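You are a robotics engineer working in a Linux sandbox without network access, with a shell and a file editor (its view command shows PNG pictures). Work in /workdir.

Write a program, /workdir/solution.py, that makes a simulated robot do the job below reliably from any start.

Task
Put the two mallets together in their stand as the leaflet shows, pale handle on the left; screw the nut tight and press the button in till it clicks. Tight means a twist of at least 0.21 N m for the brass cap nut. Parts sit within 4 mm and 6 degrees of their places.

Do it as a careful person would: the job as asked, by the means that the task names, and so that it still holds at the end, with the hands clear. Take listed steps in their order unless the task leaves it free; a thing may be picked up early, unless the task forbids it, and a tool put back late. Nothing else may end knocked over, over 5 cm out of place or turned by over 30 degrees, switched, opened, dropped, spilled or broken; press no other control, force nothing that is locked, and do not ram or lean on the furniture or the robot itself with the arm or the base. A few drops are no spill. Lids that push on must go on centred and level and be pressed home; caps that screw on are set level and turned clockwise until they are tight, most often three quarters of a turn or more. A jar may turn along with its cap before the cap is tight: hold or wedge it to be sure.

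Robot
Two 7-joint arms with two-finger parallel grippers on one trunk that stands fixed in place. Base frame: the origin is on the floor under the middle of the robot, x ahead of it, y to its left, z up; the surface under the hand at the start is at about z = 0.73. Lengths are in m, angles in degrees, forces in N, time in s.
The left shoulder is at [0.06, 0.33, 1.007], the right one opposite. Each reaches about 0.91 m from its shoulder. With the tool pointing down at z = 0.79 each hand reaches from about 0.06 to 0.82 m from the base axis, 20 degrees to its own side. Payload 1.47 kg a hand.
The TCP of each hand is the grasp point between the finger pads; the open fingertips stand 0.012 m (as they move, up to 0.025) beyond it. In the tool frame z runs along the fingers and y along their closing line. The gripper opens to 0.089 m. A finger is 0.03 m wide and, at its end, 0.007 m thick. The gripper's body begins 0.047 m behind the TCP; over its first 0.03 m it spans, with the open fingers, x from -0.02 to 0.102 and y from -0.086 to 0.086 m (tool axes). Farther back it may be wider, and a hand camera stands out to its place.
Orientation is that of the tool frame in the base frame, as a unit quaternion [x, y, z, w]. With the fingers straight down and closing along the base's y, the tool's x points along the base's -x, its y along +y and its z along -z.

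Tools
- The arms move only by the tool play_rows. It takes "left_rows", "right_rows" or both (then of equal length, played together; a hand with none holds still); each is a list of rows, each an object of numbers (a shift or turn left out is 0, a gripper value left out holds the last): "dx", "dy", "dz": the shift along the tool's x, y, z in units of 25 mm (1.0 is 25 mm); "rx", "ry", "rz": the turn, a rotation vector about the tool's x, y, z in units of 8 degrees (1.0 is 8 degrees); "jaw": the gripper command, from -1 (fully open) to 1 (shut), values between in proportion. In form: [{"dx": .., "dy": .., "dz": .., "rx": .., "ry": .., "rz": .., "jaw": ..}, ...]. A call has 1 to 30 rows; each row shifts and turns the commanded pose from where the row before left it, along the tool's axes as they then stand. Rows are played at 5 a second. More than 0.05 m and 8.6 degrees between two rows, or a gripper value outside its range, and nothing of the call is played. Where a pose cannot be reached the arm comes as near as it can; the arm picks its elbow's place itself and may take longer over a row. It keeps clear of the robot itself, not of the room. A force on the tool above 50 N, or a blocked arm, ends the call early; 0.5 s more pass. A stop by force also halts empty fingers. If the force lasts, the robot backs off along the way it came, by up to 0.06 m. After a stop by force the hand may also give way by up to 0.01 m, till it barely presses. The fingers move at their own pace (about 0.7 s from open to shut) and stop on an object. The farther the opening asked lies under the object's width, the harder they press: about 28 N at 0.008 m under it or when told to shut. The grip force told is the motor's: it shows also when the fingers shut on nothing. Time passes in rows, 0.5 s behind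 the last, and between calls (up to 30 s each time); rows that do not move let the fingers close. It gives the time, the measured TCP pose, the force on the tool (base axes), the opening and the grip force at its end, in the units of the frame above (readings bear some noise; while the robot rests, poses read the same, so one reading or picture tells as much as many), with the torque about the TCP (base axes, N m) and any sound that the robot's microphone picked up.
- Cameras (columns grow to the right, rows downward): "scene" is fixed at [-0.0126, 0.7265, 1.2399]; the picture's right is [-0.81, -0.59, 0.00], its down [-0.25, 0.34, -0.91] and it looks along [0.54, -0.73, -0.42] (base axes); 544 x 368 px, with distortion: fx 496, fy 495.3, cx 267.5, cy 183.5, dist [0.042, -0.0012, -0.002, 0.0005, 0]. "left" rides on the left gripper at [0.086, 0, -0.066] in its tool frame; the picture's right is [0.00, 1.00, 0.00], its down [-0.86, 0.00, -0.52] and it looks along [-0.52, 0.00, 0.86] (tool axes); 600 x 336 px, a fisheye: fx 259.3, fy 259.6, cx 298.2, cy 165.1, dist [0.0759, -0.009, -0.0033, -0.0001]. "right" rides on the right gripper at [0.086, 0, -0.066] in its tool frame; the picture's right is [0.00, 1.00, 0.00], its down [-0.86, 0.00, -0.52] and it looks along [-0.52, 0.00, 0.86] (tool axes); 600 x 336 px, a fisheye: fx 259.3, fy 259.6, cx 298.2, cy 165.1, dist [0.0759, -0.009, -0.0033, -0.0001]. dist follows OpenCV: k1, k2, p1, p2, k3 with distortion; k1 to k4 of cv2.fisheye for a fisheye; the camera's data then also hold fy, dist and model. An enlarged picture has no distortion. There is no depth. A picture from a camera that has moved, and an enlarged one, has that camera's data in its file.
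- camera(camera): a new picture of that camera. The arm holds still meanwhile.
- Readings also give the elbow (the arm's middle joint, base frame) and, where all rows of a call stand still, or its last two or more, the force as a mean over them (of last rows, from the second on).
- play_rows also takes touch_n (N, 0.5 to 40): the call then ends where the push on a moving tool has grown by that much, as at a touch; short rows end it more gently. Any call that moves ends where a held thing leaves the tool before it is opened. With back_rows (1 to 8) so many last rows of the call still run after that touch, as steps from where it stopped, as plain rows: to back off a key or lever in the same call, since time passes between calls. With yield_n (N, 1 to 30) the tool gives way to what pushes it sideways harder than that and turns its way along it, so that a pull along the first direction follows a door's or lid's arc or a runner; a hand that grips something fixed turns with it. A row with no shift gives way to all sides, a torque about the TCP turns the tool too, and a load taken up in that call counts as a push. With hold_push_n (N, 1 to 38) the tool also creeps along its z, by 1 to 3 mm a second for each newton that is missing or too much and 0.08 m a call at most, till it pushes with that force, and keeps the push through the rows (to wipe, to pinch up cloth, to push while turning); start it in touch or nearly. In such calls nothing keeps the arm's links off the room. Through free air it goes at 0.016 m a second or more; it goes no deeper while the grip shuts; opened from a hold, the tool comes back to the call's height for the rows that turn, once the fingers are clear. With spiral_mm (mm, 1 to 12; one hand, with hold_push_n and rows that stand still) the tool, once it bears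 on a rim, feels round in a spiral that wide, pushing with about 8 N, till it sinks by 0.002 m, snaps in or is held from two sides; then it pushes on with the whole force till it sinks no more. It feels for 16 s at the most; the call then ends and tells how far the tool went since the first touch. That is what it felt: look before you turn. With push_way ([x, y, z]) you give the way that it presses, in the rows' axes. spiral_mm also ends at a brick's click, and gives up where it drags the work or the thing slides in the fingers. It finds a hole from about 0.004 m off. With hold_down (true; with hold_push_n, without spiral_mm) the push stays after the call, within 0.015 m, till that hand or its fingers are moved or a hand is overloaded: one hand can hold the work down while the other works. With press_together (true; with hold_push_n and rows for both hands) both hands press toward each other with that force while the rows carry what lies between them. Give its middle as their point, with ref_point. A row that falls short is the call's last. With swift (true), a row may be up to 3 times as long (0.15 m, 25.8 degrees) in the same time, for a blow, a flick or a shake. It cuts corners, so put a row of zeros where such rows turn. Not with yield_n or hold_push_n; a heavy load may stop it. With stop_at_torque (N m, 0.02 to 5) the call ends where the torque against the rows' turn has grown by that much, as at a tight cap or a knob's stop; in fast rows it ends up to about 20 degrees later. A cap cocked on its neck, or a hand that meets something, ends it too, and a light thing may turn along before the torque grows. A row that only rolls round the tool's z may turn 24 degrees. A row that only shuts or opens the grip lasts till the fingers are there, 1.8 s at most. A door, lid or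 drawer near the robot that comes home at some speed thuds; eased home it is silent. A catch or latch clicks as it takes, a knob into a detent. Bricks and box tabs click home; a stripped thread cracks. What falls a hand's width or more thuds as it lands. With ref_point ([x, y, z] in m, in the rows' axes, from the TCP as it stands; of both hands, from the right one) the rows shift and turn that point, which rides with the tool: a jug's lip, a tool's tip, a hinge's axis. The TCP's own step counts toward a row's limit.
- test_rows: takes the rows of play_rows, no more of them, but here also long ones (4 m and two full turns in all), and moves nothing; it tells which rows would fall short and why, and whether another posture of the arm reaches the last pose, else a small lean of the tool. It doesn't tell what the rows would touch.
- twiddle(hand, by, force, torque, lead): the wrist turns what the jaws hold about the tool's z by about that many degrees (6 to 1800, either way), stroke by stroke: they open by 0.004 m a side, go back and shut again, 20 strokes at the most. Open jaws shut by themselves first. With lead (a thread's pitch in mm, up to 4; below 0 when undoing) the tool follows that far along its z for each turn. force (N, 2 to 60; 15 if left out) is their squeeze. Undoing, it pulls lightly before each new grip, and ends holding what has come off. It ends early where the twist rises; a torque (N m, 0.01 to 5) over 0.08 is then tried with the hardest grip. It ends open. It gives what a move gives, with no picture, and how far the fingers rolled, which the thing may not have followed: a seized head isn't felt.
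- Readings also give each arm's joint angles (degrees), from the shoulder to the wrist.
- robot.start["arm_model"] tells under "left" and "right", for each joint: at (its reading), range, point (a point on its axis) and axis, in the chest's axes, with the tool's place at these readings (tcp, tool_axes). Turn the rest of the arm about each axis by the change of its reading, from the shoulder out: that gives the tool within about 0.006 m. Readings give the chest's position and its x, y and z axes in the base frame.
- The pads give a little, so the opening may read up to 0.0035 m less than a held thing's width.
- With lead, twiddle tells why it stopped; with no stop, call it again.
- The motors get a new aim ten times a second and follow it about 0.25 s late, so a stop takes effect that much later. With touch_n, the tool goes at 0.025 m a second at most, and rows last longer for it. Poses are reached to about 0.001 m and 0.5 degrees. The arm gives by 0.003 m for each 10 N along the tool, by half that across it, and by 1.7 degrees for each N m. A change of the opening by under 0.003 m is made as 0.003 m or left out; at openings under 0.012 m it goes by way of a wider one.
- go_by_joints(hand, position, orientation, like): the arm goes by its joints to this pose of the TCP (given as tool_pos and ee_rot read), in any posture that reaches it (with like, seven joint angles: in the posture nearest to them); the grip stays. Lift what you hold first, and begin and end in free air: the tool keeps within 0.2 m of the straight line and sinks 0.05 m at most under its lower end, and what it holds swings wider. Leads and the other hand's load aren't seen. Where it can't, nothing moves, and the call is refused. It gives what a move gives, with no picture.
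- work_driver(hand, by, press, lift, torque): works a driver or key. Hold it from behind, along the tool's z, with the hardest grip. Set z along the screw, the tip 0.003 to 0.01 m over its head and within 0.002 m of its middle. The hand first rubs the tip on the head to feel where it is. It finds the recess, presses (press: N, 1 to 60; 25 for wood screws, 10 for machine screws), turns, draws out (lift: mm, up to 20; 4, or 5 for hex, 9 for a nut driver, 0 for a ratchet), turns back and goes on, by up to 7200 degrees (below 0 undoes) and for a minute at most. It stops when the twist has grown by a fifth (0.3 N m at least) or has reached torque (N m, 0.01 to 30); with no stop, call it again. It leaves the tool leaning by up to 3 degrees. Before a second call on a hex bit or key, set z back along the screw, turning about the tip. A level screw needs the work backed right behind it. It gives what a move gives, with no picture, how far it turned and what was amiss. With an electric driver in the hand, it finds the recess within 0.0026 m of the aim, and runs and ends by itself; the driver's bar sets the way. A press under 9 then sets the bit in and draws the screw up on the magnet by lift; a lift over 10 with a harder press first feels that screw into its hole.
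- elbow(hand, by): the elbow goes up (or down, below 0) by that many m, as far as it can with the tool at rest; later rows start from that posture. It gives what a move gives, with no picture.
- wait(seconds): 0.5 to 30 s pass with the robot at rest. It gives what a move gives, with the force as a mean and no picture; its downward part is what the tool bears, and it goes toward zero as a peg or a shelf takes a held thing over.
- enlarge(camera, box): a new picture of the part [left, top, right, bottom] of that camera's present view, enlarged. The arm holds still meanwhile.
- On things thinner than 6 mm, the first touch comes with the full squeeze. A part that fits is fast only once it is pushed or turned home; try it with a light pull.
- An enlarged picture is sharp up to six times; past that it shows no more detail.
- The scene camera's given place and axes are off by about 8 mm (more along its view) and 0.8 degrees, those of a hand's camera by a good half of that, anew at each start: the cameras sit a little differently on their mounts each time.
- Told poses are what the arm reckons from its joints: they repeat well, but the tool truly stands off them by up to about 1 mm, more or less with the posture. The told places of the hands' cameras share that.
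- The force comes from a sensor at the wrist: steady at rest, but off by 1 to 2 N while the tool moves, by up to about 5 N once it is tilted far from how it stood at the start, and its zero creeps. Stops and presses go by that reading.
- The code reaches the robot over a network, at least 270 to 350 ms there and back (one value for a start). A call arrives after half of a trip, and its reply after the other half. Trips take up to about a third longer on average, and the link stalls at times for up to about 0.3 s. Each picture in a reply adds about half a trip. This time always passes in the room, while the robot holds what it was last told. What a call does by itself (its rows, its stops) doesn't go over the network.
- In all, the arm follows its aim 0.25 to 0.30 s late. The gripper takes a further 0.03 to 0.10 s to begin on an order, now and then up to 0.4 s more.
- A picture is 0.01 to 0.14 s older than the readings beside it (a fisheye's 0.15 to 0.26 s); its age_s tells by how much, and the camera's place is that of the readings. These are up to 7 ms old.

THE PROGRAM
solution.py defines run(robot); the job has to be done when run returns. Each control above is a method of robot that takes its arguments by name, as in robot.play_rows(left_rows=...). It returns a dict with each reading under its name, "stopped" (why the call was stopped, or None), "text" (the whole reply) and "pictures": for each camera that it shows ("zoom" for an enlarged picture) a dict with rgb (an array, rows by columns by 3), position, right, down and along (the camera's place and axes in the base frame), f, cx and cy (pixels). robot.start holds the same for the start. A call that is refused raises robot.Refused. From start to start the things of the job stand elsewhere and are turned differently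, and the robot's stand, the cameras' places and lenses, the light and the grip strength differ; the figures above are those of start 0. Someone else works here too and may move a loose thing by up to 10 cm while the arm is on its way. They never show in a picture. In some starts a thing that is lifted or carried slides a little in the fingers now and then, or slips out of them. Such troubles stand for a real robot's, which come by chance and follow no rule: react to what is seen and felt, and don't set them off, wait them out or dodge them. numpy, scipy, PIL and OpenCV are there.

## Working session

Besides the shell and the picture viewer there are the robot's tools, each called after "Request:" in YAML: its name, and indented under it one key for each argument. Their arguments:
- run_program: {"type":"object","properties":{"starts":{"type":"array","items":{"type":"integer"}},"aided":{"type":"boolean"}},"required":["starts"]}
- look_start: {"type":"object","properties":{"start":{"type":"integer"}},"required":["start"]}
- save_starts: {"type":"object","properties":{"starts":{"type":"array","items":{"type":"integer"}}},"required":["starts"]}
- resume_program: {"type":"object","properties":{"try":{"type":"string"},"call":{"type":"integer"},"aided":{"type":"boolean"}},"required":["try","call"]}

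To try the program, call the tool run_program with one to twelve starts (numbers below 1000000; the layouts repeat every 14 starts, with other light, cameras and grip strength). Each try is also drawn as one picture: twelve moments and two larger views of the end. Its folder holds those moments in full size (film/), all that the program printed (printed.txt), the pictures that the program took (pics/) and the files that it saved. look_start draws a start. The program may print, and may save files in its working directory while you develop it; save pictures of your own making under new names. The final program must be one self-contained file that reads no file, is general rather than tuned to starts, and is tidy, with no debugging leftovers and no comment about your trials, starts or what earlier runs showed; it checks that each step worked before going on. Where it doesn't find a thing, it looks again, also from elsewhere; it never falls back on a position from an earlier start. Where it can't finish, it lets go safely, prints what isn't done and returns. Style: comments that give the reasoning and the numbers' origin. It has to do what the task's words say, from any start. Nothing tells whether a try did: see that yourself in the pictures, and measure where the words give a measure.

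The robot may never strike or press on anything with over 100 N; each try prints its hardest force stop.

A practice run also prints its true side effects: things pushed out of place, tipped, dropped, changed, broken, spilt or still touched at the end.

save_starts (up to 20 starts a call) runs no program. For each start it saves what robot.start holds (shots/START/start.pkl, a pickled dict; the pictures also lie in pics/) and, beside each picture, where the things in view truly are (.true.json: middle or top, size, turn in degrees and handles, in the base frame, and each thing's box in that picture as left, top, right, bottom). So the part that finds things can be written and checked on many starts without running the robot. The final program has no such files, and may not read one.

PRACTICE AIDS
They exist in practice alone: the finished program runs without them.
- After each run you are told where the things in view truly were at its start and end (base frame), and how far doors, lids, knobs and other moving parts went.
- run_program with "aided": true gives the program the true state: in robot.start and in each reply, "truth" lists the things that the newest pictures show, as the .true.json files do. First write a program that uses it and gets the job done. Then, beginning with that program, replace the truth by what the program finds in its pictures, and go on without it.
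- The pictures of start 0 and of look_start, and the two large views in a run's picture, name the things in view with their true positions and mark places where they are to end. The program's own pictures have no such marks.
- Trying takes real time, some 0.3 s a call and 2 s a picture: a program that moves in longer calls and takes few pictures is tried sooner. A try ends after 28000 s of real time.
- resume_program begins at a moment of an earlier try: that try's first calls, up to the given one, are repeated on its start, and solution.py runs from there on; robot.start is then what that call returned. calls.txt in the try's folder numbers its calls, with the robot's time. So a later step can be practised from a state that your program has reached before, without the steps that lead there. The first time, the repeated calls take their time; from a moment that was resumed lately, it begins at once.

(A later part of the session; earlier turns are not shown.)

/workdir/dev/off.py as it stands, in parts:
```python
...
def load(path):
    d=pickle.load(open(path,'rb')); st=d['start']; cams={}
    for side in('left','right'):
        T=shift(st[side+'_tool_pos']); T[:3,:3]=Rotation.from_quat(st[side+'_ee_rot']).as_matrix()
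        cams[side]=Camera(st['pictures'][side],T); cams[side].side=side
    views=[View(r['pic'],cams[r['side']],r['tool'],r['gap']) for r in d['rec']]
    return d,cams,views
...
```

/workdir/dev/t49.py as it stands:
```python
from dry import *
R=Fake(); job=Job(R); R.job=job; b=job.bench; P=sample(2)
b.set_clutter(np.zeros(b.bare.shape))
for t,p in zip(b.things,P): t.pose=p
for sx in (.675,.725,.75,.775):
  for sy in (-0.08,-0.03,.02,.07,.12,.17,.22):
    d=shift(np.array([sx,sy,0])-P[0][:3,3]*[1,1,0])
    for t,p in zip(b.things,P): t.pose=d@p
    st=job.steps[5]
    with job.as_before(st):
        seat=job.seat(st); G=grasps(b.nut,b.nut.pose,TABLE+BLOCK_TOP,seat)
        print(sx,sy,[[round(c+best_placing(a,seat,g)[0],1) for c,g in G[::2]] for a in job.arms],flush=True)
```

```bash
cd /workdir; ls shots | head -30; ls shots/0 shots/0/pics; python3 - <<'E'
import json,glob
for k in range(14):
    fs=glob.glob(f'shots/{k}/pics/*true.json')+glob.glob(f'shots/{k}/*true.json')
    seen={}
    for f in fs:
        d=json.load(open(f))
        L=d if isinstance(d,list) else d.get('things',d)
        for t in L:
            seen[t['name']]=t
    if k==0: print(seen)
E
cat dev/lay.py | head -40
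```

```text
0
1
10
100
101
102
103
104
105
106
107
108
109
11
110
111
112
113
114
115
116
117
118
119
12
120
121
122
123
124
shots/0:
pics
start.pkl

shots/0/pics:
000_left.json
000_left.png
000_left.true.json
000_right.json
000_right.png
000_right.true.json
000_scene.json
000_scene.png
000_scene.true.json
{'pale studded handle': {'name': 'pale studded handle', 'centre': [0.548, 0.295, 0.758], 'size': [0.031, 0.031, 0.218], 'yaw': -116.0, 'tilt': 90, 'foot_top_z': [0.742, 0.773], 'box': [350, 99, 439, 215]}, 'brass ferrule': {'name': 'brass ferrule', 'centre': [0.525, -0.213, 0.757], 'size': [0.031, 0.031, 0.014], 'yaw': -85.0, 'tilt': 0, 'foot_top_z': [0.75, 0.764], 'box': [83, 147, 101, 166]}, 'dark tapered head': {'name': 'dark tapered head', 'centre': [0.509, -0.011, 0.767], 'size': [0.055, 0.055, 0.075], 'yaw': -11.0, 'tilt': 0, 'foot_top_z': [0.73, 0.805], 'box': [161, 124, 209, 177]}, 'brown bored handle': {'name': 'brown bored handle', 'centre': [0.562, 0.366, 0.758], 'size': [0.031, 0.031, 0.18], 'yaw': -116.0, 'tilt': 90, 'foot_top_z': [0.742, 0.773], 'box': [391, 120, 467, 215]}, 'pale cross head': {'name': 'pale cross head', 'centre': [0.691, -0.347, 0.753], 'size': [0.108, 0.046, 0.046], 'yaw': -173.0, 'tilt': 0, 'foot_top_z': [0.73, 0.776], 'box': [60, 195, 100, 245]}, 'brass cap nut': {'name': 'brass cap nut', 'centre': [0.529, -0.26, 0.758], 'size': [0.029, 0.029, 0.016], 'yaw': -85.0, 'tilt': 0, 'foot_top_z': [0.75, 0.766], 'box': [68, 150, 84, 167]}, 'dark wooden button': {'name': 'dark wooden button', 'centre': [0.452, -0.213, 0.742], 'size': [0.027, 0.027, 0.025], 'yaw': 68.0, 'tilt': 0, 'foot_top_z': [0.73, 0.755], 'box': [73, 106, 90, 125]}, 'fittings block': {'name': 'fittings block', 'centre': [0.527, -0.235, 0.74], 'size': [0.19, 0.06, 0.02], 'yaw':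 -85.0, 'tilt': 0, 'foot_top_z': [0.73, 0.75], 'box': [49, 128, 137, 175]}, 'handle cradle': {'name': 'handle cradle', 'centre': [0.528, 0.344, 0.741], 'size': [0.118, 0.1, 0.022], 'yaw': -116.0, 'tilt': 0, 'foot_top_z': [0.73, 0.752], 'box': [368, 103, 446, 179]}, 'mallet leaflet': {'name': 'mallet leaflet', 'centre': [0.792, -0.021, 0.863], 'size': [0.42, 0.193, 0.265], 'yaw': -96.0, 'tilt': 0, 'foot_top_z': [0.73, 0.995], 'box': [79, 208, 322, 356]}}
import json,numpy as np,cv2
def layout(L):
    out=[]
    for s in (L,L+14):
        for c in('scene','left','right'):
            for t in json.load(open(f'/workdir/shots/{s}/pics/000_{c}.true.json'))['things']:
                if not any(o['name']==t['name'] and np.allclose(o['centre'],t['centre'],atol=.004) for o in out): out.append(t)
    return out
if __name__=='__main__':
    import sys; sys.path.insert(0,'/workdir'); from montage import montage
    ims=[]; names=set()
    for L in range(14):
        im=np.full((200,440,3),255,np.uint8); px=lambda p:(int((0.55-p[1])*330),int((0.95-p[0])*330))
        for t in layout(L):
            names.add((t['name'],tuple(t['size'])))
            a=np.radians(t['yaw']); s=t['size'][:2] if t['tilt']<45 else [t['size'][0],t['size'][2]]
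            R=np.array([[np.cos(a),-np.sin(a)],[np.sin(a),np.cos(a)]])
            P=[px(np.array(t['centre'][:2])+R@(np.array(k)*s/2)) for k in((1,1),(1,-1),(-1,-1),(-1,1))]
            n=t['name']; col=(0,160,255) if 'brass' in n else (0,0,0) if 'dark' in n and 'segm' not in n else (255,0,0) if 'cross' in n else (0,0,255) if 'handle' in n and 'cradle' not in n else (150,150,150)
            cv2.polylines(im,[np.array(P)],True,col,1)
        cv2.putText(im,str(L),(5,15),0,.5,(0,0,0)); cv2.rectangle(im,(0,0),(439,199),(0,0,0)); ims.append(im)
    montage(ims,'/workdir/m.png',3); print(sorted(names))
```

```bash
cd /workdir; head -30 runs/042_start169/log.txt | cut -c1-200; cat dev/d_log.py | head -70; cat /tmp/dryA.txt | cut -c1-200
```

```text
[0 0s cpu1] > attempt
[0 0s cpu1] > survey
[1 4s cpu1]    go_by_joints right {} [ 0.3597 -0.3596  1.0602] (array([ -5., -53.,  -2., 149.,   1.,  64.,  -7.]),) F [0.0, 0.2, 0.2] M [-0.02, 0.01, -0.02] gap 0.0887 0.1   
[2 8s cpu1]    go_by_joints left {} [0.5824 0.1337 1.0591] (array([ 22.,  -6.,  -1., 120.,   0.,  34.,  -0.]),) F [0.1, -0.3, 0.7] M [0.05, 0.06, 0.02] gap 0.0887 0.0   
[3 8s cpu1]    enlarge left {'box': [132, 0, 468, 336]}
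[3 8s cpu2]    MARKS [('stand', 1.51, True), ('stand', 1.36, False), ('stand', 1.11, False)]
[4 11s cpu2]    go_by_joints left {} [0.5872 0.0861 1.0835] (array([ 24.,  -2.,   1., 113.,   0.,  39.,  -0.]),) F [0.4, -0.5, 0.5] M [0.06, 0.1, 0.01] gap 0.0887 0.1   
[5 11s cpu2]    enlarge left {'box': [132, 0, 468, 336]}
[6 14s cpu3]    go_by_joints left {} [0.6338 0.2297 0.9117] (array([  7.,  10.,   1., 134., -12.,  -4.,  -9.]),) F [0.5, -0.7, 0.5] M [0.08, 0.11, 0.04] gap 0.0887 0.1   
[7 17s cpu3]    go_by_joints left {} [0.6018 0.1811 0.8972] (array([ -4.,  19.,   1., 135., -56., -35.,  40.]),) F [0.9, -0.4, 0.9] M [0.09, 0.17, -0.02] gap 0.0887 0.0   
[8 18s cpu3]    play_rows left {'left_rows': 3} [0.5653 0.1646 0.8883]  F [0.7, -0.2, 0.9] M [0.09, 0.13, -0.05] gap 0.0887 0.1   
[9 18s cpu3]    enlarge left {'box': [152, 56, 398, 302]}
[10 21s cpu4]    go_by_joints left {} [0.6858 0.2796 0.9022] (array([ -7.,  21.,   4., 126., -34., -16.,  11.]),) F [0.7, -0.7, 0.9] M [0.08, 0.16, 0.06] gap 0.0887 0.0   
[11 23s cpu4]    go_by_joints left {} [0.6989 0.335  0.9033] (array([ -3.,  20.,   2., 118.,   3.,   9., -35.]),) F [0.3, -0.2, 0.6] M [0.04, 0.09, 0.02] gap 0.0887 0.1   
[12 26s cpu4]    go_by_joints left {} [0.6134 0.1185 0.921 ] (array([  10.,   25.,   -0.,   95.,   37.,   64., -126.]),) F [0.5, 0.1, -0.1] M [-0.04, 0.08, -0.03] gap 0.0887 0.2   
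[13 26s cpu4]    enlarge left {'box': [178, 42, 425, 289]}
[14 29s cpu4]    go_by_joints left {} [0.5577 0.0111 0.9038] (array([  42.,   36.,   -1.,   77.,  -21.,   80., -141.]),) F [-0.7, 0.2, 0.1] M [-0.01, -0.09, -0.04] gap 0.0887 0.2   
[15 29s cpu4]    enlarge left {'box': [151, 42, 402, 293]}
[16 34s cpu6]    go_by_joints left {} [0.5026 0.2346 1.0536] (array([ 22.,  -9.,  -5., 113., -11.,  72., -73.]),) F [0.0, 0.0, 0.1] M [-0.01, 0.01, 0.01] gap 0.0887 0.1   
[17 37s cpu6]    go_by_joints left {} [0.3601 0.3595 1.0604] (array([ -5., -53.,  -2., 149.,   1.,  64.,  -6.]),) F [0.4, -0.4, 0.3] M [0.06, 0.07, 0.02] gap 0.0887 0.0   
[18 40s cpu6]    go_by_joints right {} [0.5917 0.0457 1.0838] (array([36., 11., -0., 96., -0., 42.,  0.]),) F [0.1, 0.1, -0.1] M [0.0, 0.01, 0.0] gap 0.0887 0.0   
[19 40s cpu6]    enlarge right {'box': [132, 0, 468, 336]}
[20 44s cpu7]    go_by_joints right {} [ 0.6924 -0.0236  1.0034] (array([ 22.,  21.,   0., 107., -36.,   2.,  32.]),) F [0.5, 0.1, -0.1] M [0.01, 0.05, 0.01] gap 0.0887 0.0   
[21 45s cpu7]    go_by_joints right {} [ 0.6018 -0.0316  0.8971] (array([  9.,  29.,   2., 118., -70., -34.,  62.]),) F [0.5, 0.4, 0.0] M [-0.03, 0.05, 0.01] gap 0.0887 0.1   
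[22 46s cpu7]    play_rows right {'right_rows': 1} [ 0.5829 -0.0343  0.8881]  F [0.5, 0.2, -0.4] M [0.01, 0.03, 0.03] gap 0.0887 0.0   
[23 46s cpu7]    enlarge right {'box': [203, 63, 440, 300]}
[24 50s cpu7]    go_by_joints right {} [ 0.7335 -0.119   0.9204] (array([ 10.,  31.,   1., 108., -41., -12.,  23.]),) F [0.5, -0.1, 0.1] M [0.01, 0.05, 0.01] gap 0.0887 0.1   
[25 52s cpu7]    go_by_joints right {} [ 0.7619 -0.1694  0.9215] (array([ 11.,  31.,   2.,  98.,  -1.,  14., -26.]),) F [0.5, 0.1, 0.4] M [0.0, 0.06, -0.01] gap 0.0887 0.0   
[26 55s cpu7]    go_by_joints right {} [0.6224 0.0208 0.9219] (array([  20.,   39.,    2.,   74.,   34.,   69., -119.]),) F [0.0, 0.3, -0.3] M [-0.02, 0.0, -0.01] gap 0.0887 0.0   
[27 55s cpu7]    enlarge right {'box': [174, 49, 410, 286]}


# ---- development logging (not part of the final program)
import pickle, time, traceback, sys
np.set_printoptions(precision=4, suppress=True, linewidth=170)
LOG = open('log.txt', 'w'); REC = []; TRUTH = {}; CALLS = [0]; NOW = [0.0]
def L(*a):
    print(f'[{CALLS[0]} {NOW[0]:.0f}s cpu{time.process_time():.0f}]', *a, file=LOG, flush=True)
_print = print
class Proxy:
    def __init__(self, robot):
        self._r = robot; self.start = robot.start; self.Refused = robot.Refused
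    def __getattr__(self, name):
        f = getattr(self._r, name)
        def call(**k):
            try:
                r = f(**k)
            except self.Refused as e:
                L('  REFUSED', name, str(e)[:300], {x: np.round(v, 3).tolist() for x, v in k.items() if x in ('position', 'orientation', 'like')}, [np.round(np.degrees(a.q)) for a in JOB[0].arms]); raise
            CALLS[0] += 1; NOW[0] = r.get('time_s', NOW[0])
            tl = r.get('truth', []) or []
            for t in tl:
                TRUTH[t['name']] = [u for u in tl if u['name'] == t['name']]
            side = k.get('hand') or k.get('camera') or ('left' if 'left_rows' in k else 'right')
            a = {x: (len(v) if x.endswith('rows') else v) for x, v in k.items() if x not in ('position', 'orientation', 'like', 'hand', 'camera', 'push_way')}
            if side + '_tool_pos' in r:
                if r.get('heard') or 'left the tool' in (r.get('stopped') or ''): L('   EVENT', name, side, np.array(r[side + '_tool_pos']), r.get('heard'), (r.get('stopped') or '')[:70])
                L('  ', name, side, a, np.array(r[side + '_tool_pos']), (np.round(r[side + '_joint angles']), *(['DEVIATES', np.round(k['like'])] if np.abs(np.subtract(k['like'], r[side + '_joint angles'])).max() > 25 else [])) if name == 'go_by_joints' else '', 'F', r.get(side + '_wrist_force'), 'M', r.get(side + '_moment'), 'gap', r.get(side + '_finger_gap'), r.get(side + '_gripper_force'), (r.get('stopped') or '')[:110], r.get('heard') or '', r.get('fingers rolled') or '')
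            else:
                L('  ', name, side, a)
            return r
        return call
_vi = View.__init__
def _init(self, picture, camera, tool, gap):
    _vi(self, picture, camera, tool, gap); self.n = len(REC)
    REC.append(dict(pic=picture, tool=tool, gap=gap, side=camera.side, mount=camera.mount, hue=camera.table_hue, call=CALLS[0], truth=dict(TRUTH),
                    poses={t.name: t.pose for t in JOB[0].bench.things} if JOB else None,
                    load={a.side: (a.load.name, a.load_pose) for a in JOB[0].arms if a.load} if JOB else None))
View.__init__ = _init
_ai = Arm.__init__
def _init2(self, robot, side, *a):
    _ai(self, robot, side, *a); self.camera.side = side
Arm.__init__ = _init2
JOB = []; LASTVIEW = [None]
_photo = Arm.photo
def _ph(self, *a, **k):
    LASTVIEW[0] = _photo(self, *a, **k); return LASTVIEW[0]
Arm.photo = _ph
def overlay(tag, things):
    view = LASTVIEW[0]
    im = np.ascontiguousarray(np.asarray(REC[view.n]['pic']['rgb'])[..., ::-1].astype(np.uint8))
    for t in things:
        if t.pose is None: continue
        p, _ = t.shape.edges(apply(inv(t.pose), view.eye), 4 / view.scale(apply(t.pose, t.shape.middle))); P = apply(t.pose, p); P = P[view.sees(P, [o for o in things if o is not t and o.pose is not None])]
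        for u in np.round(view.project(P)).astype(int):
            if 0 <= u[0] < im.shape[1] and 0 <= u[1] < im.shape[0]: im[u[1], u[0]] = (0, 255, 0)
    cv2.putText(im, f'{CALLS[0]} {tag}', (5, 20), 0, 0.6, (255, 255, 255), 2)
    cv2.imwrite(f'ov{CALLS[0]:04d}.png', im)
_fit = fit; FITS = []
def fit(*a, **k):
    r = _fit(*a, **k); FITS.append(r); return r
_mark = mark; MARK = [None]
def mark(c, e):
    MARK[0] = f'mark {_mark(c, e):.2f} (c{c:.2f} e{e:.2f})'; return _mark(c, e)
TN = {'pale handle': 'pale studded handle', 'brown handle': 'brown bored handle', 'dark head': 'dark tapered head', 'cross head': 'pale cross head', 'cap nut': 'brass cap nut', 'button': 'dark wooden button'}
def tr(name, mid):
    c = [t for n, ts in TRUTH.items() for t in ts if 'centre' in t and (n == TN.get(name, name) or ('ferrule' in name and 'ferrule' in n))]
    if not c: return ''
    t = min(c, key=lambda t: norm(np.array(t['centre']) - mid))
    return f" truth-err {np.round((mid - np.array(t['centre'])) * 1000, 1)} tilt {t.get('tilt')}"
3 FAIL [0.725 0.02 ] 166 189s 1.3 1.2 3.6 2.6 0.5 drew cap nut True Setback: no arm could take the cap nut as it lay. Setback: no arm could take the cap nut as it lay. Setback: no arm could take the c
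4 OK  [0.675 0.17 ] 177 51s 1.6 1.6 3.6 2.2 0.8 1.9 2.9 1.9
5 OK  [0.675 0.17 ] 178 48s 1.6 1.6 3.6 2.4 0.4 4.1 3.1 2.5
6 OK  [0.625 0.12 ] 171 62s 1.6 1.6 3.6 2.2 0.3 1.9 2.5 2.2
7 OK  [0.725 0.12 ] 192 64s 1.5 1.5 3.7 2.7 1.3 1.8 moved cap nut 4.6 3.8 2.5
8 OK  [0.675 0.07 ] 191 69s 1.6 1.5 3.6 2.4 0.3 1.8 moved cap nut 2.1 2.3 3.8
```

```bash
cd /workdir; python3 - <<'E'
import pickle,glob,numpy as np
out={}
for d in sorted(glob.glob('runs/04[12]_start*')):
    k=int(d.split('start')[1])%14
    if k in out: continue
    try: R=pickle.load(open(d+'/rec.pkl','rb'))
    except Exception as e: print(d,e); continue
    R=R if isinstance(R,list) else R[0]
    P=R[-1]['poses']['stand']; out[k]=(np.round(P[:2,3],3),round(np.degrees(np.arctan2(P[1,0],P[0,0])),1))
for k in sorted(out): print(k,out[k])
E
cd dev; OMP_NUM_THREADS=1 timeout 300 python3 t49.py
```

```text
0.675 -0.08 [[np.float64(inf), np.float64(inf), np.float64(inf), np.float64(inf)], [np.float64(inf), np.float64(inf), np.float64(7.2), np.float64(11.8)]]
0.675 -0.03 [[np.float64(inf), np.float64(inf), np.float64(6.8), np.float64(11.7)], [np.float64(inf), np.float64(inf), np.float64(inf), np.float64(inf)]]
0.675 0.02 [[np.float64(2.5), np.float64(3.5), np.float64(6.3), np.float64(11.5)], [np.float64(inf), np.float64(inf), np.float64(inf), np.float64(inf)]]
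0.675 0.07 [[np.float64(2.1), np.float64(3.3), np.float64(6.2), np.float64(11.4)], [np.float64(inf), np.float64(inf), np.float64(inf), np.float64(inf)]]
0.675 0.12 [[np.float64(1.9), np.float64(3.2), np.float64(6.2), np.float64(11.4)], [np.float64(inf), np.float64(inf), np.float64(inf), np.float64(inf)]]
0.675 0.17 [[np.float64(1.9), np.float64(3.2), np.float64(6.2), np.float64(11.4)], [np.float64(inf), np.float64(inf), np.float64(inf), np.float64(inf)]]
0.675 0.22 [[np.float64(1.9), np.float64(3.2), np.float64(6.2), np.float64(11.4)], [np.float64(inf), np.float64(inf), np.float64(inf), np.float64(inf)]]
0.725 -0.08 [[np.float64(inf), np.float64(inf), np.float64(inf), np.float64(inf)], [np.float64(inf), np.float64(inf), np.float64(inf), np.float64(inf)]]
0.725 -0.03 [[np.float64(inf), np.float64(inf), np.float64(inf), np.float64(inf)], [np.float64(inf), np.float64(inf), np.float64(inf), np.float64(inf)]]
0.725 0.02 [[np.float64(inf), np.float64(inf), np.float64(inf), np.float64(inf)], [np.float64(inf), np.float64(inf), np.float64(inf), np.float64(inf)]]
0.725 0.07 [[np.float64(inf), np.float64(inf), np.float64(inf), np.float64(12.0)], [np.float64(inf), np.float64(inf), np.float64(inf), np.float64(inf)]]
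0.725 0.12 [[np.float64(inf), np.float64(4.5), np.float64(6.7), np.float64(11.7)], [np.float64(inf), np.float64(inf), np.float64(inf), np.float64(inf)]]
0.725 0.17 [[np.float64(3.4), np.float64(3.8), np.float64(6.5), np.float64(11.6)], [np.float64(inf), np.float64(inf), np.float64(inf), np.float64(inf)]]
0.725 0.22 [[np.float64(2.7), np.float64(3.6), np.float64(6.4), np.float64(11.5)], [np.float64(inf), np.float64(inf), np.float64(inf), np.float64(inf)]]
0.75 -0.08 [[np.float64(inf), np.float64(inf), np.float64(inf), np.float64(inf)], [np.float64(inf), np.float64(inf), np.float64(inf), np.float64(inf)]]
0.75 -0.03 [[np.float64(inf), np.float64(inf), np.float64(inf), np.float64(inf)], [np.float64(inf), np.float64(inf), np.float64(inf), np.float64(inf)]]
0.75 0.02 [[np.float64(inf), np.float64(inf), np.float64(inf), np.float64(inf)], [np.float64(inf), np.float64(inf), np.float64(inf), np.float64(inf)]]
0.75 0.07 [[np.float64(inf), np.float64(inf), np.float64(inf), np.float64(inf)], [np.float64(inf), np.float64(inf), np.float64(inf), np.float64(inf)]]
0.75 0.12 [[np.float64(inf), np.float64(inf), np.float64(inf), np.float64(inf)], [np.float64(inf), np.float64(inf), np.float64(inf), np.float64(inf)]]
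0.75 0.17 [[np.float64(inf), np.float64(inf), np.float64(inf), np.float64(12.2)], [np.float64(inf), np.float64(inf), np.float64(inf), np.float64(inf)]]
0.75 0.22 [[np.float64(inf), np.float64(inf), np.float64(7.5), np.float64(11.9)], [np.float64(inf), np.float64(inf), np.float64(inf), np.float64(inf)]]
0.775 -0.08 [[np.float64(inf), np.float64(inf), np.float64(inf), np.float64(inf)], [np.float64(inf), np.float64(inf), np.float64(inf), np.float64(inf)]]
0.775 -0.03 [[np.float64(inf), np.float64(inf), np.float64(inf), np.float64(inf)], [np.float64(inf), np.float64(inf), np.float64(inf), np.float64(inf)]]
0.775 0.02 [[np.float64(inf), np.float64(inf), np.float64(inf), np.float64(inf)], [np.float64(inf), np.float64(inf), np.float64(inf), np.float64(inf)]]
0.775 0.07 [[np.float64(inf), np.float64(inf), np.float64(inf), np.float64(inf)], [np.float64(inf), np.float64(inf), np.float64(inf), np.float64(inf)]]
0.775 0.12 [[np.float64(inf), np.float64(inf), np.float64(inf), np.float64(inf)], [np.float64(inf), np.float64(inf), np.float64(inf), np.float64(inf)]]
0.775 0.17 [[np.float64(inf), np.float64(inf), np.float64(inf), np.float64(inf)], [np.float64(inf), np.float64(inf), np.float64(inf), np.float64(inf)]]
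0.775 0.22 [[np.float64(inf), np.float64(inf), np.float64(inf), np.float64(inf)], [np.float64(inf), np.float64(inf), np.float64(inf), np.float64(inf)]]Traceback (most recent call last):
  File "<stdin>", line 8, in <module>
KeyError: 0
```

```bash
cd /workdir; python3 - <<'E'
import pickle,glob,numpy as np
out={}
for d in sorted(glob.glob('runs/04[12]_start*')):
    k=int(d.split('start')[1])%14
    if k in out: continue
    try: R=pickle.load(open(d+'/rec.pkl','rb'))
    except Exception as e: print(d,e); continue
    if not out: print(type(R), list(R))
    L=[v for v in R.values() if isinstance(v,list)][0]
    P=L[-1]['poses']['stand']; out[k]=(np.round(P[:2,3],3),round(np.degrees(np.arctan2(P[1,0],P[0,0])),1))
for k in sorted(out): print(k,out[k])
E
```

```text
<class 'dict'> ['rec', 'start']
0 (array([0.625, 0.07 ]), np.float64(0.0))
1 (array([0.626, 0.069]), np.float64(-0.1))
2 (array([0.674, 0.02 ]), np.float64(0.0))
3 (array([0.625, 0.069]), np.float64(0.0))
4 (array([0.624, 0.12 ]), np.float64(-0.0))
5 (array([0.675, 0.02 ]), np.float64(-0.1))
6 (array([0.675, 0.019]), np.float64(-0.1))
7 (array([0.625, 0.07 ]), np.float64(0.0))
8 (array([0.675, 0.17 ]), np.float64(0.0))
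9 (array([0.625, 0.019]), np.float64(-0.1))
10 (array([0.576, 0.12 ]), np.float64(-0.1))
11 (array([0.675, 0.17 ]), np.float64(-0.1))
12 (array([0.725, 0.169]), np.float64(0.1))
13 (array([0.574, 0.119]), np.float64(-0.2))
```

```bash
cd /workdir; cat lg.sh; grep -n "Setback\|EVENT\|measure_load\|> take\|> present\|> lower\|> bring" runs/041_start151/log.txt | cut -c1-220 | head -60
```

```text
#!/bin/bash
# lg.sh run : the log without single calls
d=/workdir/runs/$1; grep -v "\]    \(go_by_joints\|enlarge\|play_rows\|wait\|MARKS\)" $d/log.txt | grep -v "False$\|> \(measure_\|present\|reach_for\|bring\|leave\|prepare\|lower\|take \|withdraw\|free_hands\|attempt\)\|< \(present\|reach_for\)\|\] *\(cradle\|stand\|leaflet\) " | sed 's/np.float64//g; s/array//g; s/ cpu[0-9]*//; s/functools.*//; s/truth-err/err/; s/  */ /g' | cut -c1-${2:-200}
45:[28 60s cpu16] > take_stock
81:[43 90s cpu59] > take cross head plan(2.71 right tilt 15 at [-41.    6.   37.8])
97:[50 134s cpu60] > take_stock
140:[67 163s cpu124] > take pale handle plan(1.62 left tilt 0 at [-148.    -0.    17.4])
155:[78 212s cpu125] > bring left pale handle
156:[78 212s cpu125] > present left seat(pale handle [0.6752 0.2299 0.7376])
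160:[81 220s cpu126] > measure_load left
164:[82 220s cpu130] > lower left [0.6753 0.2297 0.7376] 0.0460 0.0070
182:[92 240s cpu133] > take brown handle plan(1.66 left tilt 0 at [-148.    -0.    17.4])
197:[103 264s cpu134] > bring left brown handle
198:[103 264s cpu134] > present left seat(brown handle [0.6749 0.1099 0.7376])
202:[105 286s cpu150] > measure_load left
206:[106 286s cpu154] > lower left [0.675  0.1098 0.7376] 0.0460 0.0070
224:[116 306s cpu165] > take first ferrule plan(3.65 right tilt 45 at [-16.9  -0.   26.9])
242:[130 345s cpu166] > bring right first ferrule
243:[130 345s cpu166] > present right seat(first ferrule [0.6754 0.2307 0.8573])
246:[132 351s cpu167] > measure_load right
250:[134 353s cpu167] > measure_load right
257:[136 353s cpu169] > lower right [0.6745 0.2302 0.8578] 0.0920 0.0070
258:[137 358s cpu169]    EVENT play_rows right [0.6653 0.2195 1.0048] thud, thud stopped in row 2 (right hand): the held thing left the tool; the comma
263:[138 359s cpu169]    EVENT wait right [0.6651 0.2198 1.0052] thud, thud 
285:[148 373s cpu172] > take_stock
336:[175 445s cpu261] > take first ferrule plan(3.59 right tilt 45 at [-16.9  -0.   26.9])
347:[182 491s cpu261] > bring right first ferrule
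348:[182 491s cpu261] > present right seat(first ferrule [0.6753 0.23   0.8568])
351:[184 497s cpu262] > measure_load right
358:[186 497s cpu263] > lower right [0.6748 0.2295 0.858 ] 0.0920 0.0070
396:[205 538s cpu268] > take_stock
472:[246 655s cpu317] > take_stock
542:[281 764s cpu382] > take_stock
```

```bash
cd /workdir; sed -n 222,266p runs/041_start151/log.txt | cut -c1-260; echo ...; sed -n 336,375p runs/041_start151/log.txt | cut -c1-260
```

```text
[116 306s cpu155] > prepare first ferrule
[116 306s cpu165] < prepare plan(3.65 right tilt 45 at [-16.9  -0.   26.9])
[116 306s cpu165] > take first ferrule plan(3.65 right tilt 45 at [-16.9  -0.   26.9])
[116 306s cpu165] > reach_for first ferrule plan(3.65 right tilt 45 at [-16.9  -0.   26.9])
[117 320s cpu166]    go_by_joints left {} [0.4709 0.2799 1.0168] (array([ 24., -14.,  -3., 127., -31.,  70.,  62.]),) F [0.0, 0.7, 0.5] M [-0.12, 0.01, -0.01] gap 0.0355 0.0   
[118 323s cpu166]    go_by_joints left {} [0.3592 0.3603 1.06  ] (array([ -5., -53.,  -2., 149.,   1.,  64.,  -6.]),) F [0.4, 0.1, 0.3] M [0.0, 0.08, 0.0] gap 0.0355 0.1   
[119 324s cpu166]    play_rows right {'right_rows': 1} [ 0.3606 -0.3595  1.0602]  F [0.1, 0.5, -0.5] M [-0.09, 0.0, -0.04] gap 0.0461 0.2   
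[120 328s cpu166]    go_by_joints right {} [ 0.5054 -0.2541  1.0211] (array([ 17.,  -4.,   1., 113., -19.,  74.,  63.]),) F [-0.5, 0.4, -0.2] M [-0.05, -0.07, 0.0] gap 0.0461 0.1   
[121 330s cpu166]    go_by_joints right {} [ 0.5659 -0.0509  0.8417] (array([ 45.,  46.,  -2.,  78., -38.,  84., 132.]),) F [0.0, 0.4, -0.5] M [-0.08, -0.02, -0.02] gap 0.0461 0.1   
[122 330s cpu166]    enlarge right {'box': [236, 190, 336, 290]}
[122 330s cpu166]    EXAMINE first ferrule mark 1.50 (c0.65 e0.87) moved [0.2 0.1 0.2] 
[123 332s cpu166]    play_rows right {'right_rows': 1, 'touch_n': 12} [ 0.566  -0.0498  0.8404]  F [-0.1, 0.1, -0.3] M [-0.03, -0.04, 0.0] gap 0.0461 0.0   
[124 335s cpu166]    play_rows right {'right_rows': 3, 'touch_n': 5} [ 0.5665 -0.0495  0.7812]  F [-0.5, 0.4, -0.4] M [-0.07, -0.06, 0.03] gap 0.0461 0.1   
[125 337s cpu166]    play_rows right {'right_rows': 1, 'touch_n': 12} [ 0.5663 -0.0494  0.7817]  F [-0.1, 0.1, -0.4] M [-0.04, -0.03, 0.0] gap 0.0461 0.1   
[126 338s cpu166]    play_rows right {'right_rows': 1, 'touch_n': 12} [ 0.5662 -0.0506  0.7808]  F [0.0, 0.2, -0.4] M [-0.05, -0.02, -0.02] gap 0.0461 0.1   
[127 339s cpu166]    play_rows right {'right_rows': 1, 'touch_n': 12} [ 0.5668 -0.0496  0.7809]  F [-0.2, 0.0, -0.5] M [-0.04, -0.04, 0.01] gap 0.0461 0.0   
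[128 340s cpu166]    play_rows right {'right_rows': 1, 'touch_n': 12} [ 0.566  -0.0497  0.782 ]  F [-0.4, 0.3, -0.6] M [-0.08, -0.07, 0.03] gap 0.0461 0.1   
[128 340s cpu166] < reach_for [ 0.5663 -0.0501  0.8412]
[129 342s cpu166]    play_rows right {'right_rows': 1} [ 0.5664 -0.0507  0.7816]  F [0.1, -0.2, -0.3] M [-0.02, -0.04, -0.01] gap 0.0307 27.7   
[130 345s cpu166]    play_rows right {'right_rows': 3, 'touch_n': 12} [ 0.5659 -0.0496  0.841 ]  F [0.1, -0.1, -0.9] M [-0.03, -0.02, -0.02] gap 0.0307 27.2   
[130 345s cpu166] > bring right first ferrule
[130 345s cpu166] > present right seat(first ferrule [0.6754 0.2307 0.8573])
[131 347s cpu167]    go_by_joints right {} [ 0.578  -0.0379  0.9195] (array([ 46.,  38.,  -3.,  77., -37.,  84., 131.]),) F [-0.6, 0.1, -0.4] M [-0.01, -0.05, 0.02] gap 0.0307 27.5   
[132 351s cpu167]    go_by_joints right {} [0.6436 0.199  0.9979] (array([39., 38.,  4., 80., -1., 18., -3.]),) F [-0.2, -0.2, -0.4] M [-0.02, 0.05, -0.02] gap 0.0307 26.7   
[132 351s cpu167] > measure_load right
[133 351s cpu167]    enlarge right {'box': [229, 193, 333, 297]}
[133 351s cpu167]    LOAD first ferrule mark 1.48 (c0.68 e0.80) [-5.7 -0.7  4.4  0.1  1.6  0. ] 1 
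[134 353s cpu167]    go_by_joints right {} [0.6454 0.1999 1.005 ] (array([39., 38.,  4., 76., -1., 23., -3.]),) F [0.2, 0.0, -0.5] M [-0.04, 0.09, -0.01] gap 0.0307 26.9   
[134 353s cpu167] > measure_load right
[135 353s cpu167]    enlarge right {'box': [230, 195, 330, 295]}
[135 353s cpu168]    LOAD first ferrule mark 1.48 (c0.72 e0.76) [ 0.4  0.6 -0.7  0.1 -0.1  0.1] 1 
[135 353s cpu168] < present [0.6754 0.2307 0.8573]
[135 353s cpu168] > measure_stack right pale handle
[136 353s cpu168]    enlarge right {'box': [232, 128, 332, 228]}
[136 353s cpu169]    STACK pale handle True mark 1.41 (c0.79 e0.63) [-0.5  0.5  0.1  0.1 -0.1 -0. ] [0.63] [] lean [-0.08 -0.1 ] 
[136 353s cpu169] > lower right [0.6745 0.2302 0.8578] 0.0920 0.0070
[137 358s cpu169]    EVENT play_rows right [0.6653 0.2195 1.0048] thud, thud stopped in row 2 (right hand): the held thing left the tool; the comma
[137 358s cpu169]    play_rows right {'right_rows': 2, 'touch_n': 12} [0.6653 0.2195 1.0048]  F [0.4, 0.3, 0.3] M [-0.08, 0.12, -0.02] gap 0.0198 0.0 stopped in row 2 (right hand): the held thing left the tool; the commanded pose is now the measured one thud, 
[137 358s cpu169] < SETBACK lower the first ferrule slipped out of the fingers
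[137 358s cpu169] > attempt
[137 358s cpu169] > free_hands
[138 359s cpu169]    EVENT wait right [0.6651 0.2198 1.0052] thud, thud 
[138 359s cpu169]    wait right {'seconds': 1} [0.6651 0.2198 1.0052]  F [0.2, 0.1, 0.5] M [-0.07, 0.11, -0.01] gap 0.0 21.4  thud, thud 
[138 359s cpu169] > withdraw left
[138 359s cpu169] > withdraw right
...
[175 445s cpu261] > take first ferrule plan(3.59 right tilt 45 at [-16.9  -0.   26.9])
[175 445s cpu261] > reach_for first ferrule plan(3.59 right tilt 45 at [-16.9  -0.   26.9])
[176 477s cpu261]    play_rows right {'right_rows': 1} [ 0.4771 -0.1701  1.0594]  F [0.6, 0.2, 0.0] M [-0.04, 0.12, -0.02] gap 0.0467 0.1   
[177 481s cpu261]    go_by_joints right {} [ 0.5548 -0.112   0.8413] (array([   6.,   28.,    3.,  107.,   50.,   63., -129.]),) F [0.3, 0.5, 0.9] M [-0.14, 0.03, 0.01] gap 0.0467 0.1   
[178 481s cpu261]    enlarge right {'box': [237, 189, 337, 289]}
[178 481s cpu261]    EXAMINE first ferrule mark 1.50 (c0.63 e0.89) moved [-0.6 -1.   0.1] 
[179 483s cpu261]    play_rows right {'right_rows': 1, 'touch_n': 12} [ 0.5546 -0.1131  0.8407]  F [-0.2, 0.4, 0.7] M [-0.12, 0.0, -0.03] gap 0.0467 0.0   
[180 486s cpu261]    play_rows right {'right_rows': 3, 'touch_n': 5} [ 0.5545 -0.1129  0.7814]  F [0.2, 0.7, 0.2] M [-0.1, 0.04, 0.03] gap 0.0467 0.0   
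[180 486s cpu261] < reach_for [ 0.5545 -0.1128  0.8411]
[181 488s cpu261]    play_rows right {'right_rows': 1} [ 0.5558 -0.112   0.7812]  F [-0.2, 0.0, 0.8] M [-0.06, 0.0, -0.01] gap 0.0307 27.8   
[182 491s cpu261]    play_rows right {'right_rows': 3, 'touch_n': 12} [ 0.5535 -0.1133  0.8412]  F [0.2, 0.4, -0.4] M [-0.05, 0.05, 0.01] gap 0.0307 27.3   
[182 491s cpu261] > bring right first ferrule
[182 491s cpu261] > present right seat(first ferrule [0.6753 0.23   0.8568])
[183 496s cpu262]    go_by_joints right {} [0.5773 0.2027 0.9729] (array([42., 33.,  4., 85., -3., 28.,  7.]),) F [0.3, 0.4, -0.3] M [-0.08, 0.1, -0.02] gap 0.0307 28.3   
[184 497s cpu262]    go_by_joints right {} [0.643  0.1991 0.9978] (array([37., 38.,  6., 80., -3., 18., -2.]),) F [0.4, 0.1, -0.7] M [-0.03, 0.08, -0.01] gap 0.0307 28.5   
[184 497s cpu262] > measure_load right
[185 497s cpu262]    enlarge right {'box': [229, 193, 333, 297]}
[185 497s cpu262]    LOAD first ferrule mark 1.50 (c0.63 e0.88) [-0.5  0.4 -0.7  0.1  0.7  0.1] 1 
[185 497s cpu262] < present [0.6753 0.23   0.8568]
[185 497s cpu262] > measure_stack right pale handle
[186 497s cpu262]    enlarge right {'box': [235, 128, 335, 228]}
[186 497s cpu263]    STACK pale handle True mark 1.39 (c0.80 e0.61) [-0.3 -0.1  0.4  0.1 -0.1 -0. ] [0.61] [] lean [-0.08 -0.14] 
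[186 497s cpu263] > lower right [0.6748 0.2295 0.858 ] 0.0920 0.0070
[187 502s cpu263]    play_rows right {'right_rows': 2, 'touch_n': 12} [0.6704 0.225  0.9986]  F [0.1, 0.1, 0.0] M [-0.06, 0.11, -0.01] gap 0.0307 28.3   
[188 503s cpu263]    play_rows right {'right_rows': 1, 'touch_n': 12} [0.6702 0.2247 0.9799]  F [0.2, 0.3, -0.1] M [-0.08, 0.12, -0.02] gap 0.0307 28.1   
[189 504s cpu263]    play_rows right {'right_rows': 1, 'touch_n': 12} [0.6697 0.2252 0.9817]  F [0.7, 0.1, 0.4] M [-0.07, 0.17, 0.02] gap 0.0307 28.1   
[190 506s cpu263]    play_rows right {'right_rows': 1, 'touch_n': 12} [0.6702 0.2254 0.9811]  F [0.3, 0.2, -0.2] M [-0.08, 0.12, -0.01] gap 0.0307 28.6   
[191 511s cpu263]    play_rows right {'right_rows': 20, 'touch_n': 4} [0.6701 0.225  0.8893]  F [0.2, 0.2, 0.6] M [-0.02, 0.06, -0.02] gap 0.0307 27.7 stopped in row 20 (right hand): the force on the tool changed by as much as was asked; the commanded pose now
[191 511s cpu263] < lower 0.0003
[191 511s cpu263] > leave right first ferrule
[192 512s cpu263]    play_rows right {'right_rows': 1} [0.6701 0.225  0.8893]  F [0.4, 0.5, 0.1] M [-0.09, 0.1, -0.03] gap 0.0461 0.0   
[193 518s cpu263]    play_rows right {'right_rows': 7, 'touch_n': 12} [0.6698 0.2246 1.0099]  F [0.2, 0.2, 0.1] M [-0.04, 0.09, -0.02] gap 0.0461 0.2   
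[193 518s cpu263] > measure_stack right pale handle
[194 518s cpu263]    enlarge right {'box': [234, 190, 334, 290]}
[194 518s cpu264]    STACK pale handle True mark 1.50 (c0.79 e0.71) [-1.3  0.1  0.4  0.1  0.3 -0. ] [0.61 0.71] [] lean [ 0.33 -0.16] 
[194 518s cpu264] > do second ferrule
[194 518s cpu264] < SETBACK do the second ferrule was not found
[194 518s cpu264] > attempt
[194 518s cpu264] > free_hands
[195 521s cpu264]    wait right {'seconds': 1} [0.6698 0.2246 1.0099]  F [0.4, 0.2, -0.1] M [-0.03, 0.1, 0.0] gap 0.0461 0.1   
```

```bash
cd /workdir/dev; sed -n 80,110p dry.py; cat off.py; cat sub.py; grep -n "MIDDLE" p*.py
```

```text
        t=job.touch; P=part.pose; got=[]
        def touch(part,spot,onward,*a): r=t(part,spot,onward,*a); got.append(onward); return r
        job.touch=touch; do(part); job.touch=t; truth[part]=shift(got[0])@P if got else P; notes.append(f'drew {part.name} {bool(got)}')
    job.draw_out=draw_out
    tk=job.take
    def take(part,plan): tk(part,plan); notes.append(f'{plan.cost:.1f}')
    job.take=take
    ns['print']=lambda m:notes.append(m)
    ns['TRIES']=5; t=time.process_time()
    try: job.run()
    except Exception: notes.append(traceback.format_exc()[-500:])
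    return not job.to_do(),notes,R.n,time.process_time()-t,job
if __name__=='__main__':
    for seed in range(int(sys.argv[1]),int(sys.argv[2])):
        P=sample(seed,float(sys.argv[3]) if len(sys.argv)>3 else 0); ok,notes,n,t,job=dry(P)
        print(seed,'OK ' if ok else 'FAIL',P[0][:2,3],n,f'{t:.0f}s',' '.join(x for x in notes if not x.startswith('Both')),flush=True)
# offline harness: rebuild the survey of a recorded run
import sys,glob,pickle,time; sys.path.insert(0,'/workdir'); sys.path.insert(0,'/workdir/dev')
import numpy as np
ns={}
exec(''.join(open(f).read() for f in sorted(glob.glob('/workdir/dev/p[0-9][0-9]_*.py'))),ns)
globals().update({k:v for k,v in ns.items() if not k.startswith('__')})
from lay import layout
from montage import montage
np.set_printoptions(precision=4, suppress=True, linewidth=170)
def load(path):
    d=pickle.load(open(path,'rb')); st=d['start']; cams={}
    for side in('left','right'):
        T=shift(st[side+'_tool_pos']); T[:3,:3]=Rotation.from_quat(st[side+'_ee_rot']).as_matrix()
        cams[side]=Camera(st['pictures'][side],T); cams[side].side=side
    views=[View(r['pic'],cams[r['side']],r['tool'],r['gap']) for r in d['rec']]
    return d,cams,views
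def survey(L):
    d,cams,views=load(glob.glob(f'/workdir/runs/01[45]_start{L}/rec.pkl')[0]); b=Bench()
    learn_table_hue(views[0]); learn_table_hue(views[5])
    b.find(b.stand,views[:2],turns=np.arange(-30,31,6))
    Ts=[b.calibrate(cams['left'],views[2:5]+views[1:2]),b.calibrate(cams['right'],views[7:10]+views[6:7])]
    for v in views: v.take_mount()
    b.stand.pose=blend(*Ts,.5)
    return d,cams,views,b
def cached(L):
    import os
    f=f'/workdir/dev/cache/{L}.pkl'
    if not os.path.exists(f):
        d,cams,views,b=survey(L); pickle.dump(({k:(c.mount,c.table_hue) for k,c in cams.items()},b.stand.pose),open(f,'wb')); return d,cams,views,b
    d,cams,views=load(glob.glob(f'/workdir/runs/01[45]_start{L}/rec.pkl')[0]); b=Bench(); m,b.stand.pose=pickle.load(open(f,'rb'))
    for k,c in cams.items(): c.mount,c.table_hue=m[k]
    for v in views: v.take_mount()
    return d,cams,views,b
NAMES={'pale studded handle':'pale','brown bored handle':'brown','dark tapered head':'head','pale cross head':'cross','brass cap nut':'nut','dark wooden button':'button','fittings block':'block'}
def draw(view,things,col=(0,255,0)):
    im=np.ascontiguousarray(view.smooth[...,::-1].astype(np.uint8))
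    for t in things:
        if t.pose is None: continue
        p,_=t.shape.edges(apply(inv(t.pose),view.eye),2.5/view.scale(t.middle)); P=apply(t.pose,p); P=P[view.sees(P,[])]
        for u in np.round(view.project(P)).astype(int):
            if 0<=u[0]<im.shape[1] and 0<=u[1]<im.shape[0]: im[u[1],u[0]]=col
    return im
def replay(run):
    """views of a logged run, with the mounts and hues that were in force"""
    d=pickle.load(open(f"/workdir/runs/{run}/rec.pkl",'rb')); st=d['start']; views=[]
    for r in d['rec']:
        side=r['side']; T=shift(st[side+'_tool_pos']); T[:3,:3]=Rotation.from_quat(st[side+'_ee_rot']).as_matrix()
        c=Camera(st['pictures'][side],T); c.side=side; c.mount=r['mount']; c.table_hue=r['hue'] if r['hue'] is not None else next(q['hue'] for q in d['rec'] if q['side']==side and q['hue'] is not None)
        v=View(r['pic'],c,r['tool'],r['gap']); v.rec=r; v.call=r['call']; views.append(v)
    return views
def bench_at(view):
    b=Bench()
    for t in b.things:
        if t.name!='cradle': t.pose=view.rec['poses'][t.name]
    return b
def stuffmap(v):
    cols=dict(table=(60,110,60),card=(200,200,200),black=(30,30,30),dark=(120,0,120),brown=(0,60,200),pale=(150,255,255),brass=(255,160,0))
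    return np.clip(sum(v.made_of(k)[...,None]*np.array(c) for k,c in cols.items()),0,255).astype(np.uint8)
def job_at(run, call, mounted=None):
    V=[v for v in replay(run) if v.call<=call]; v=V[-1]; st=pickle.load(open(f"/workdir/runs/{run}/rec.pkl",'rb'))['start']
    class R: start=st
    job=Job(R); b=job.bench
    for t in b.things:
        if t.name!='cradle': t.pose=v.rec['poses'][t.name]
    job.mounted={s.part for s in job.steps if s.part.pose is not None and norm((s.part.pose-job.straight(s.handle,s.home))[:3,3])<0.015}
    job.done=set(job.mounted)
    return job,b,V

def job_dbg(run, call):
    d=pickle.load(open(f'/workdir/runs/{run}/dbg{call:04d}.pkl','rb')); st=pickle.load(open(f'/workdir/runs/{run}/rec.pkl','rb'))['start']
    class R: start=st
    job=Job(R); b=job.bench; T=b.things
    for t,p in zip(T,d['poses']): t.pose=p
    b.clutter,b.corner,b.bare=d['clutter'].astype(float),d['corner'],d['bare']; job.left.readings.update(d['readings'])
    for a,(l,lp,o,m,h) in zip(job.arms,d['load']): a.load,a.load_pose,a.origin,a.camera.mount,a.camera.table_hue=l and T[l],lp,o,m,h
    job.mounted={T[i] for i in d['mounted']}; job.done={T[i] for i in d['done']}; job.leans=dict(zip(job.leans,d['leans'])); job.stocks=d['stocks']
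    return job,b,d
def setq(a,q):
    T=a.chain.forward(q[None])[0][0]; a.readings[a.side+'_joint angles']=np.degrees(q); a.readings[a.side+'_tool_pos']=T[:3,3]; a.readings[a.side+'_ee_rot']=Rotation.from_matrix(T[:3,:3]).as_quat()
def sub(f, a, b, n=1):
    s=open(f).read(); assert s.count(a)>=1, (f,a); open(f,'w').write(s.replace(a,b) if n==0 else s.replace(a,b,n))
def between(f, a, b, new):
    s=open(f).read(); i=s.index(a); j=s.index(b,i); open(f,'w').write(s[:i]+new+s[j:])
p50_bench.py:72:    MIDDLE, HALF = np.array([0.64, 0.0, TABLE]), np.array([0.27, 0.58])
p50_bench.py:90:        cells = grid(self.MIDDLE, self.HALF, self.CELL)
p50_bench.py:105:        return grid(self.MIDDLE, self.HALF, self.CELL)[self.bare, 0].min(initial=self.MIDDLE[0])
p50_bench.py:112:        self.corner = self.MIDDLE - np.r_[(np.array(taken.shape[:2]) - 1) / 2 * self.CELL, 0]
p50_bench.py:128:        at_stand = points - (self.MIDDLE - 0.07 * X + 0.17 * Y if self.stand.pose is None else self.stand.pose[:3, 3])
p50_bench.py:141:        cells = grid(self.MIDDLE, self.HALF, self.CELL)
p50_bench.py:193:        middle, half = (self.MIDDLE, self.HALF) if over is None else (over.middle, np.ptp(over.points(), axis=0)[:2] / 2)
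p50_bench.py:222:        leads = search(views, LEAFLET_FOOT, shift(self.MIDDLE), self.HALF, np.arange(-24, 25, 4), 4)
p50_bench.py:304:    pixels = view.project(grid(Bench.MIDDLE, Bench.HALF, 4 * MM)).reshape(-1, 2)
p60_plan.py:166:    cells = grid(bench.MIDDLE, bench.HALF, bench.CELL)
p70_job.py:491:        spots = free_spots(self.bench, self.arms, part, 1) or [self.bench.MIDDLE]
```

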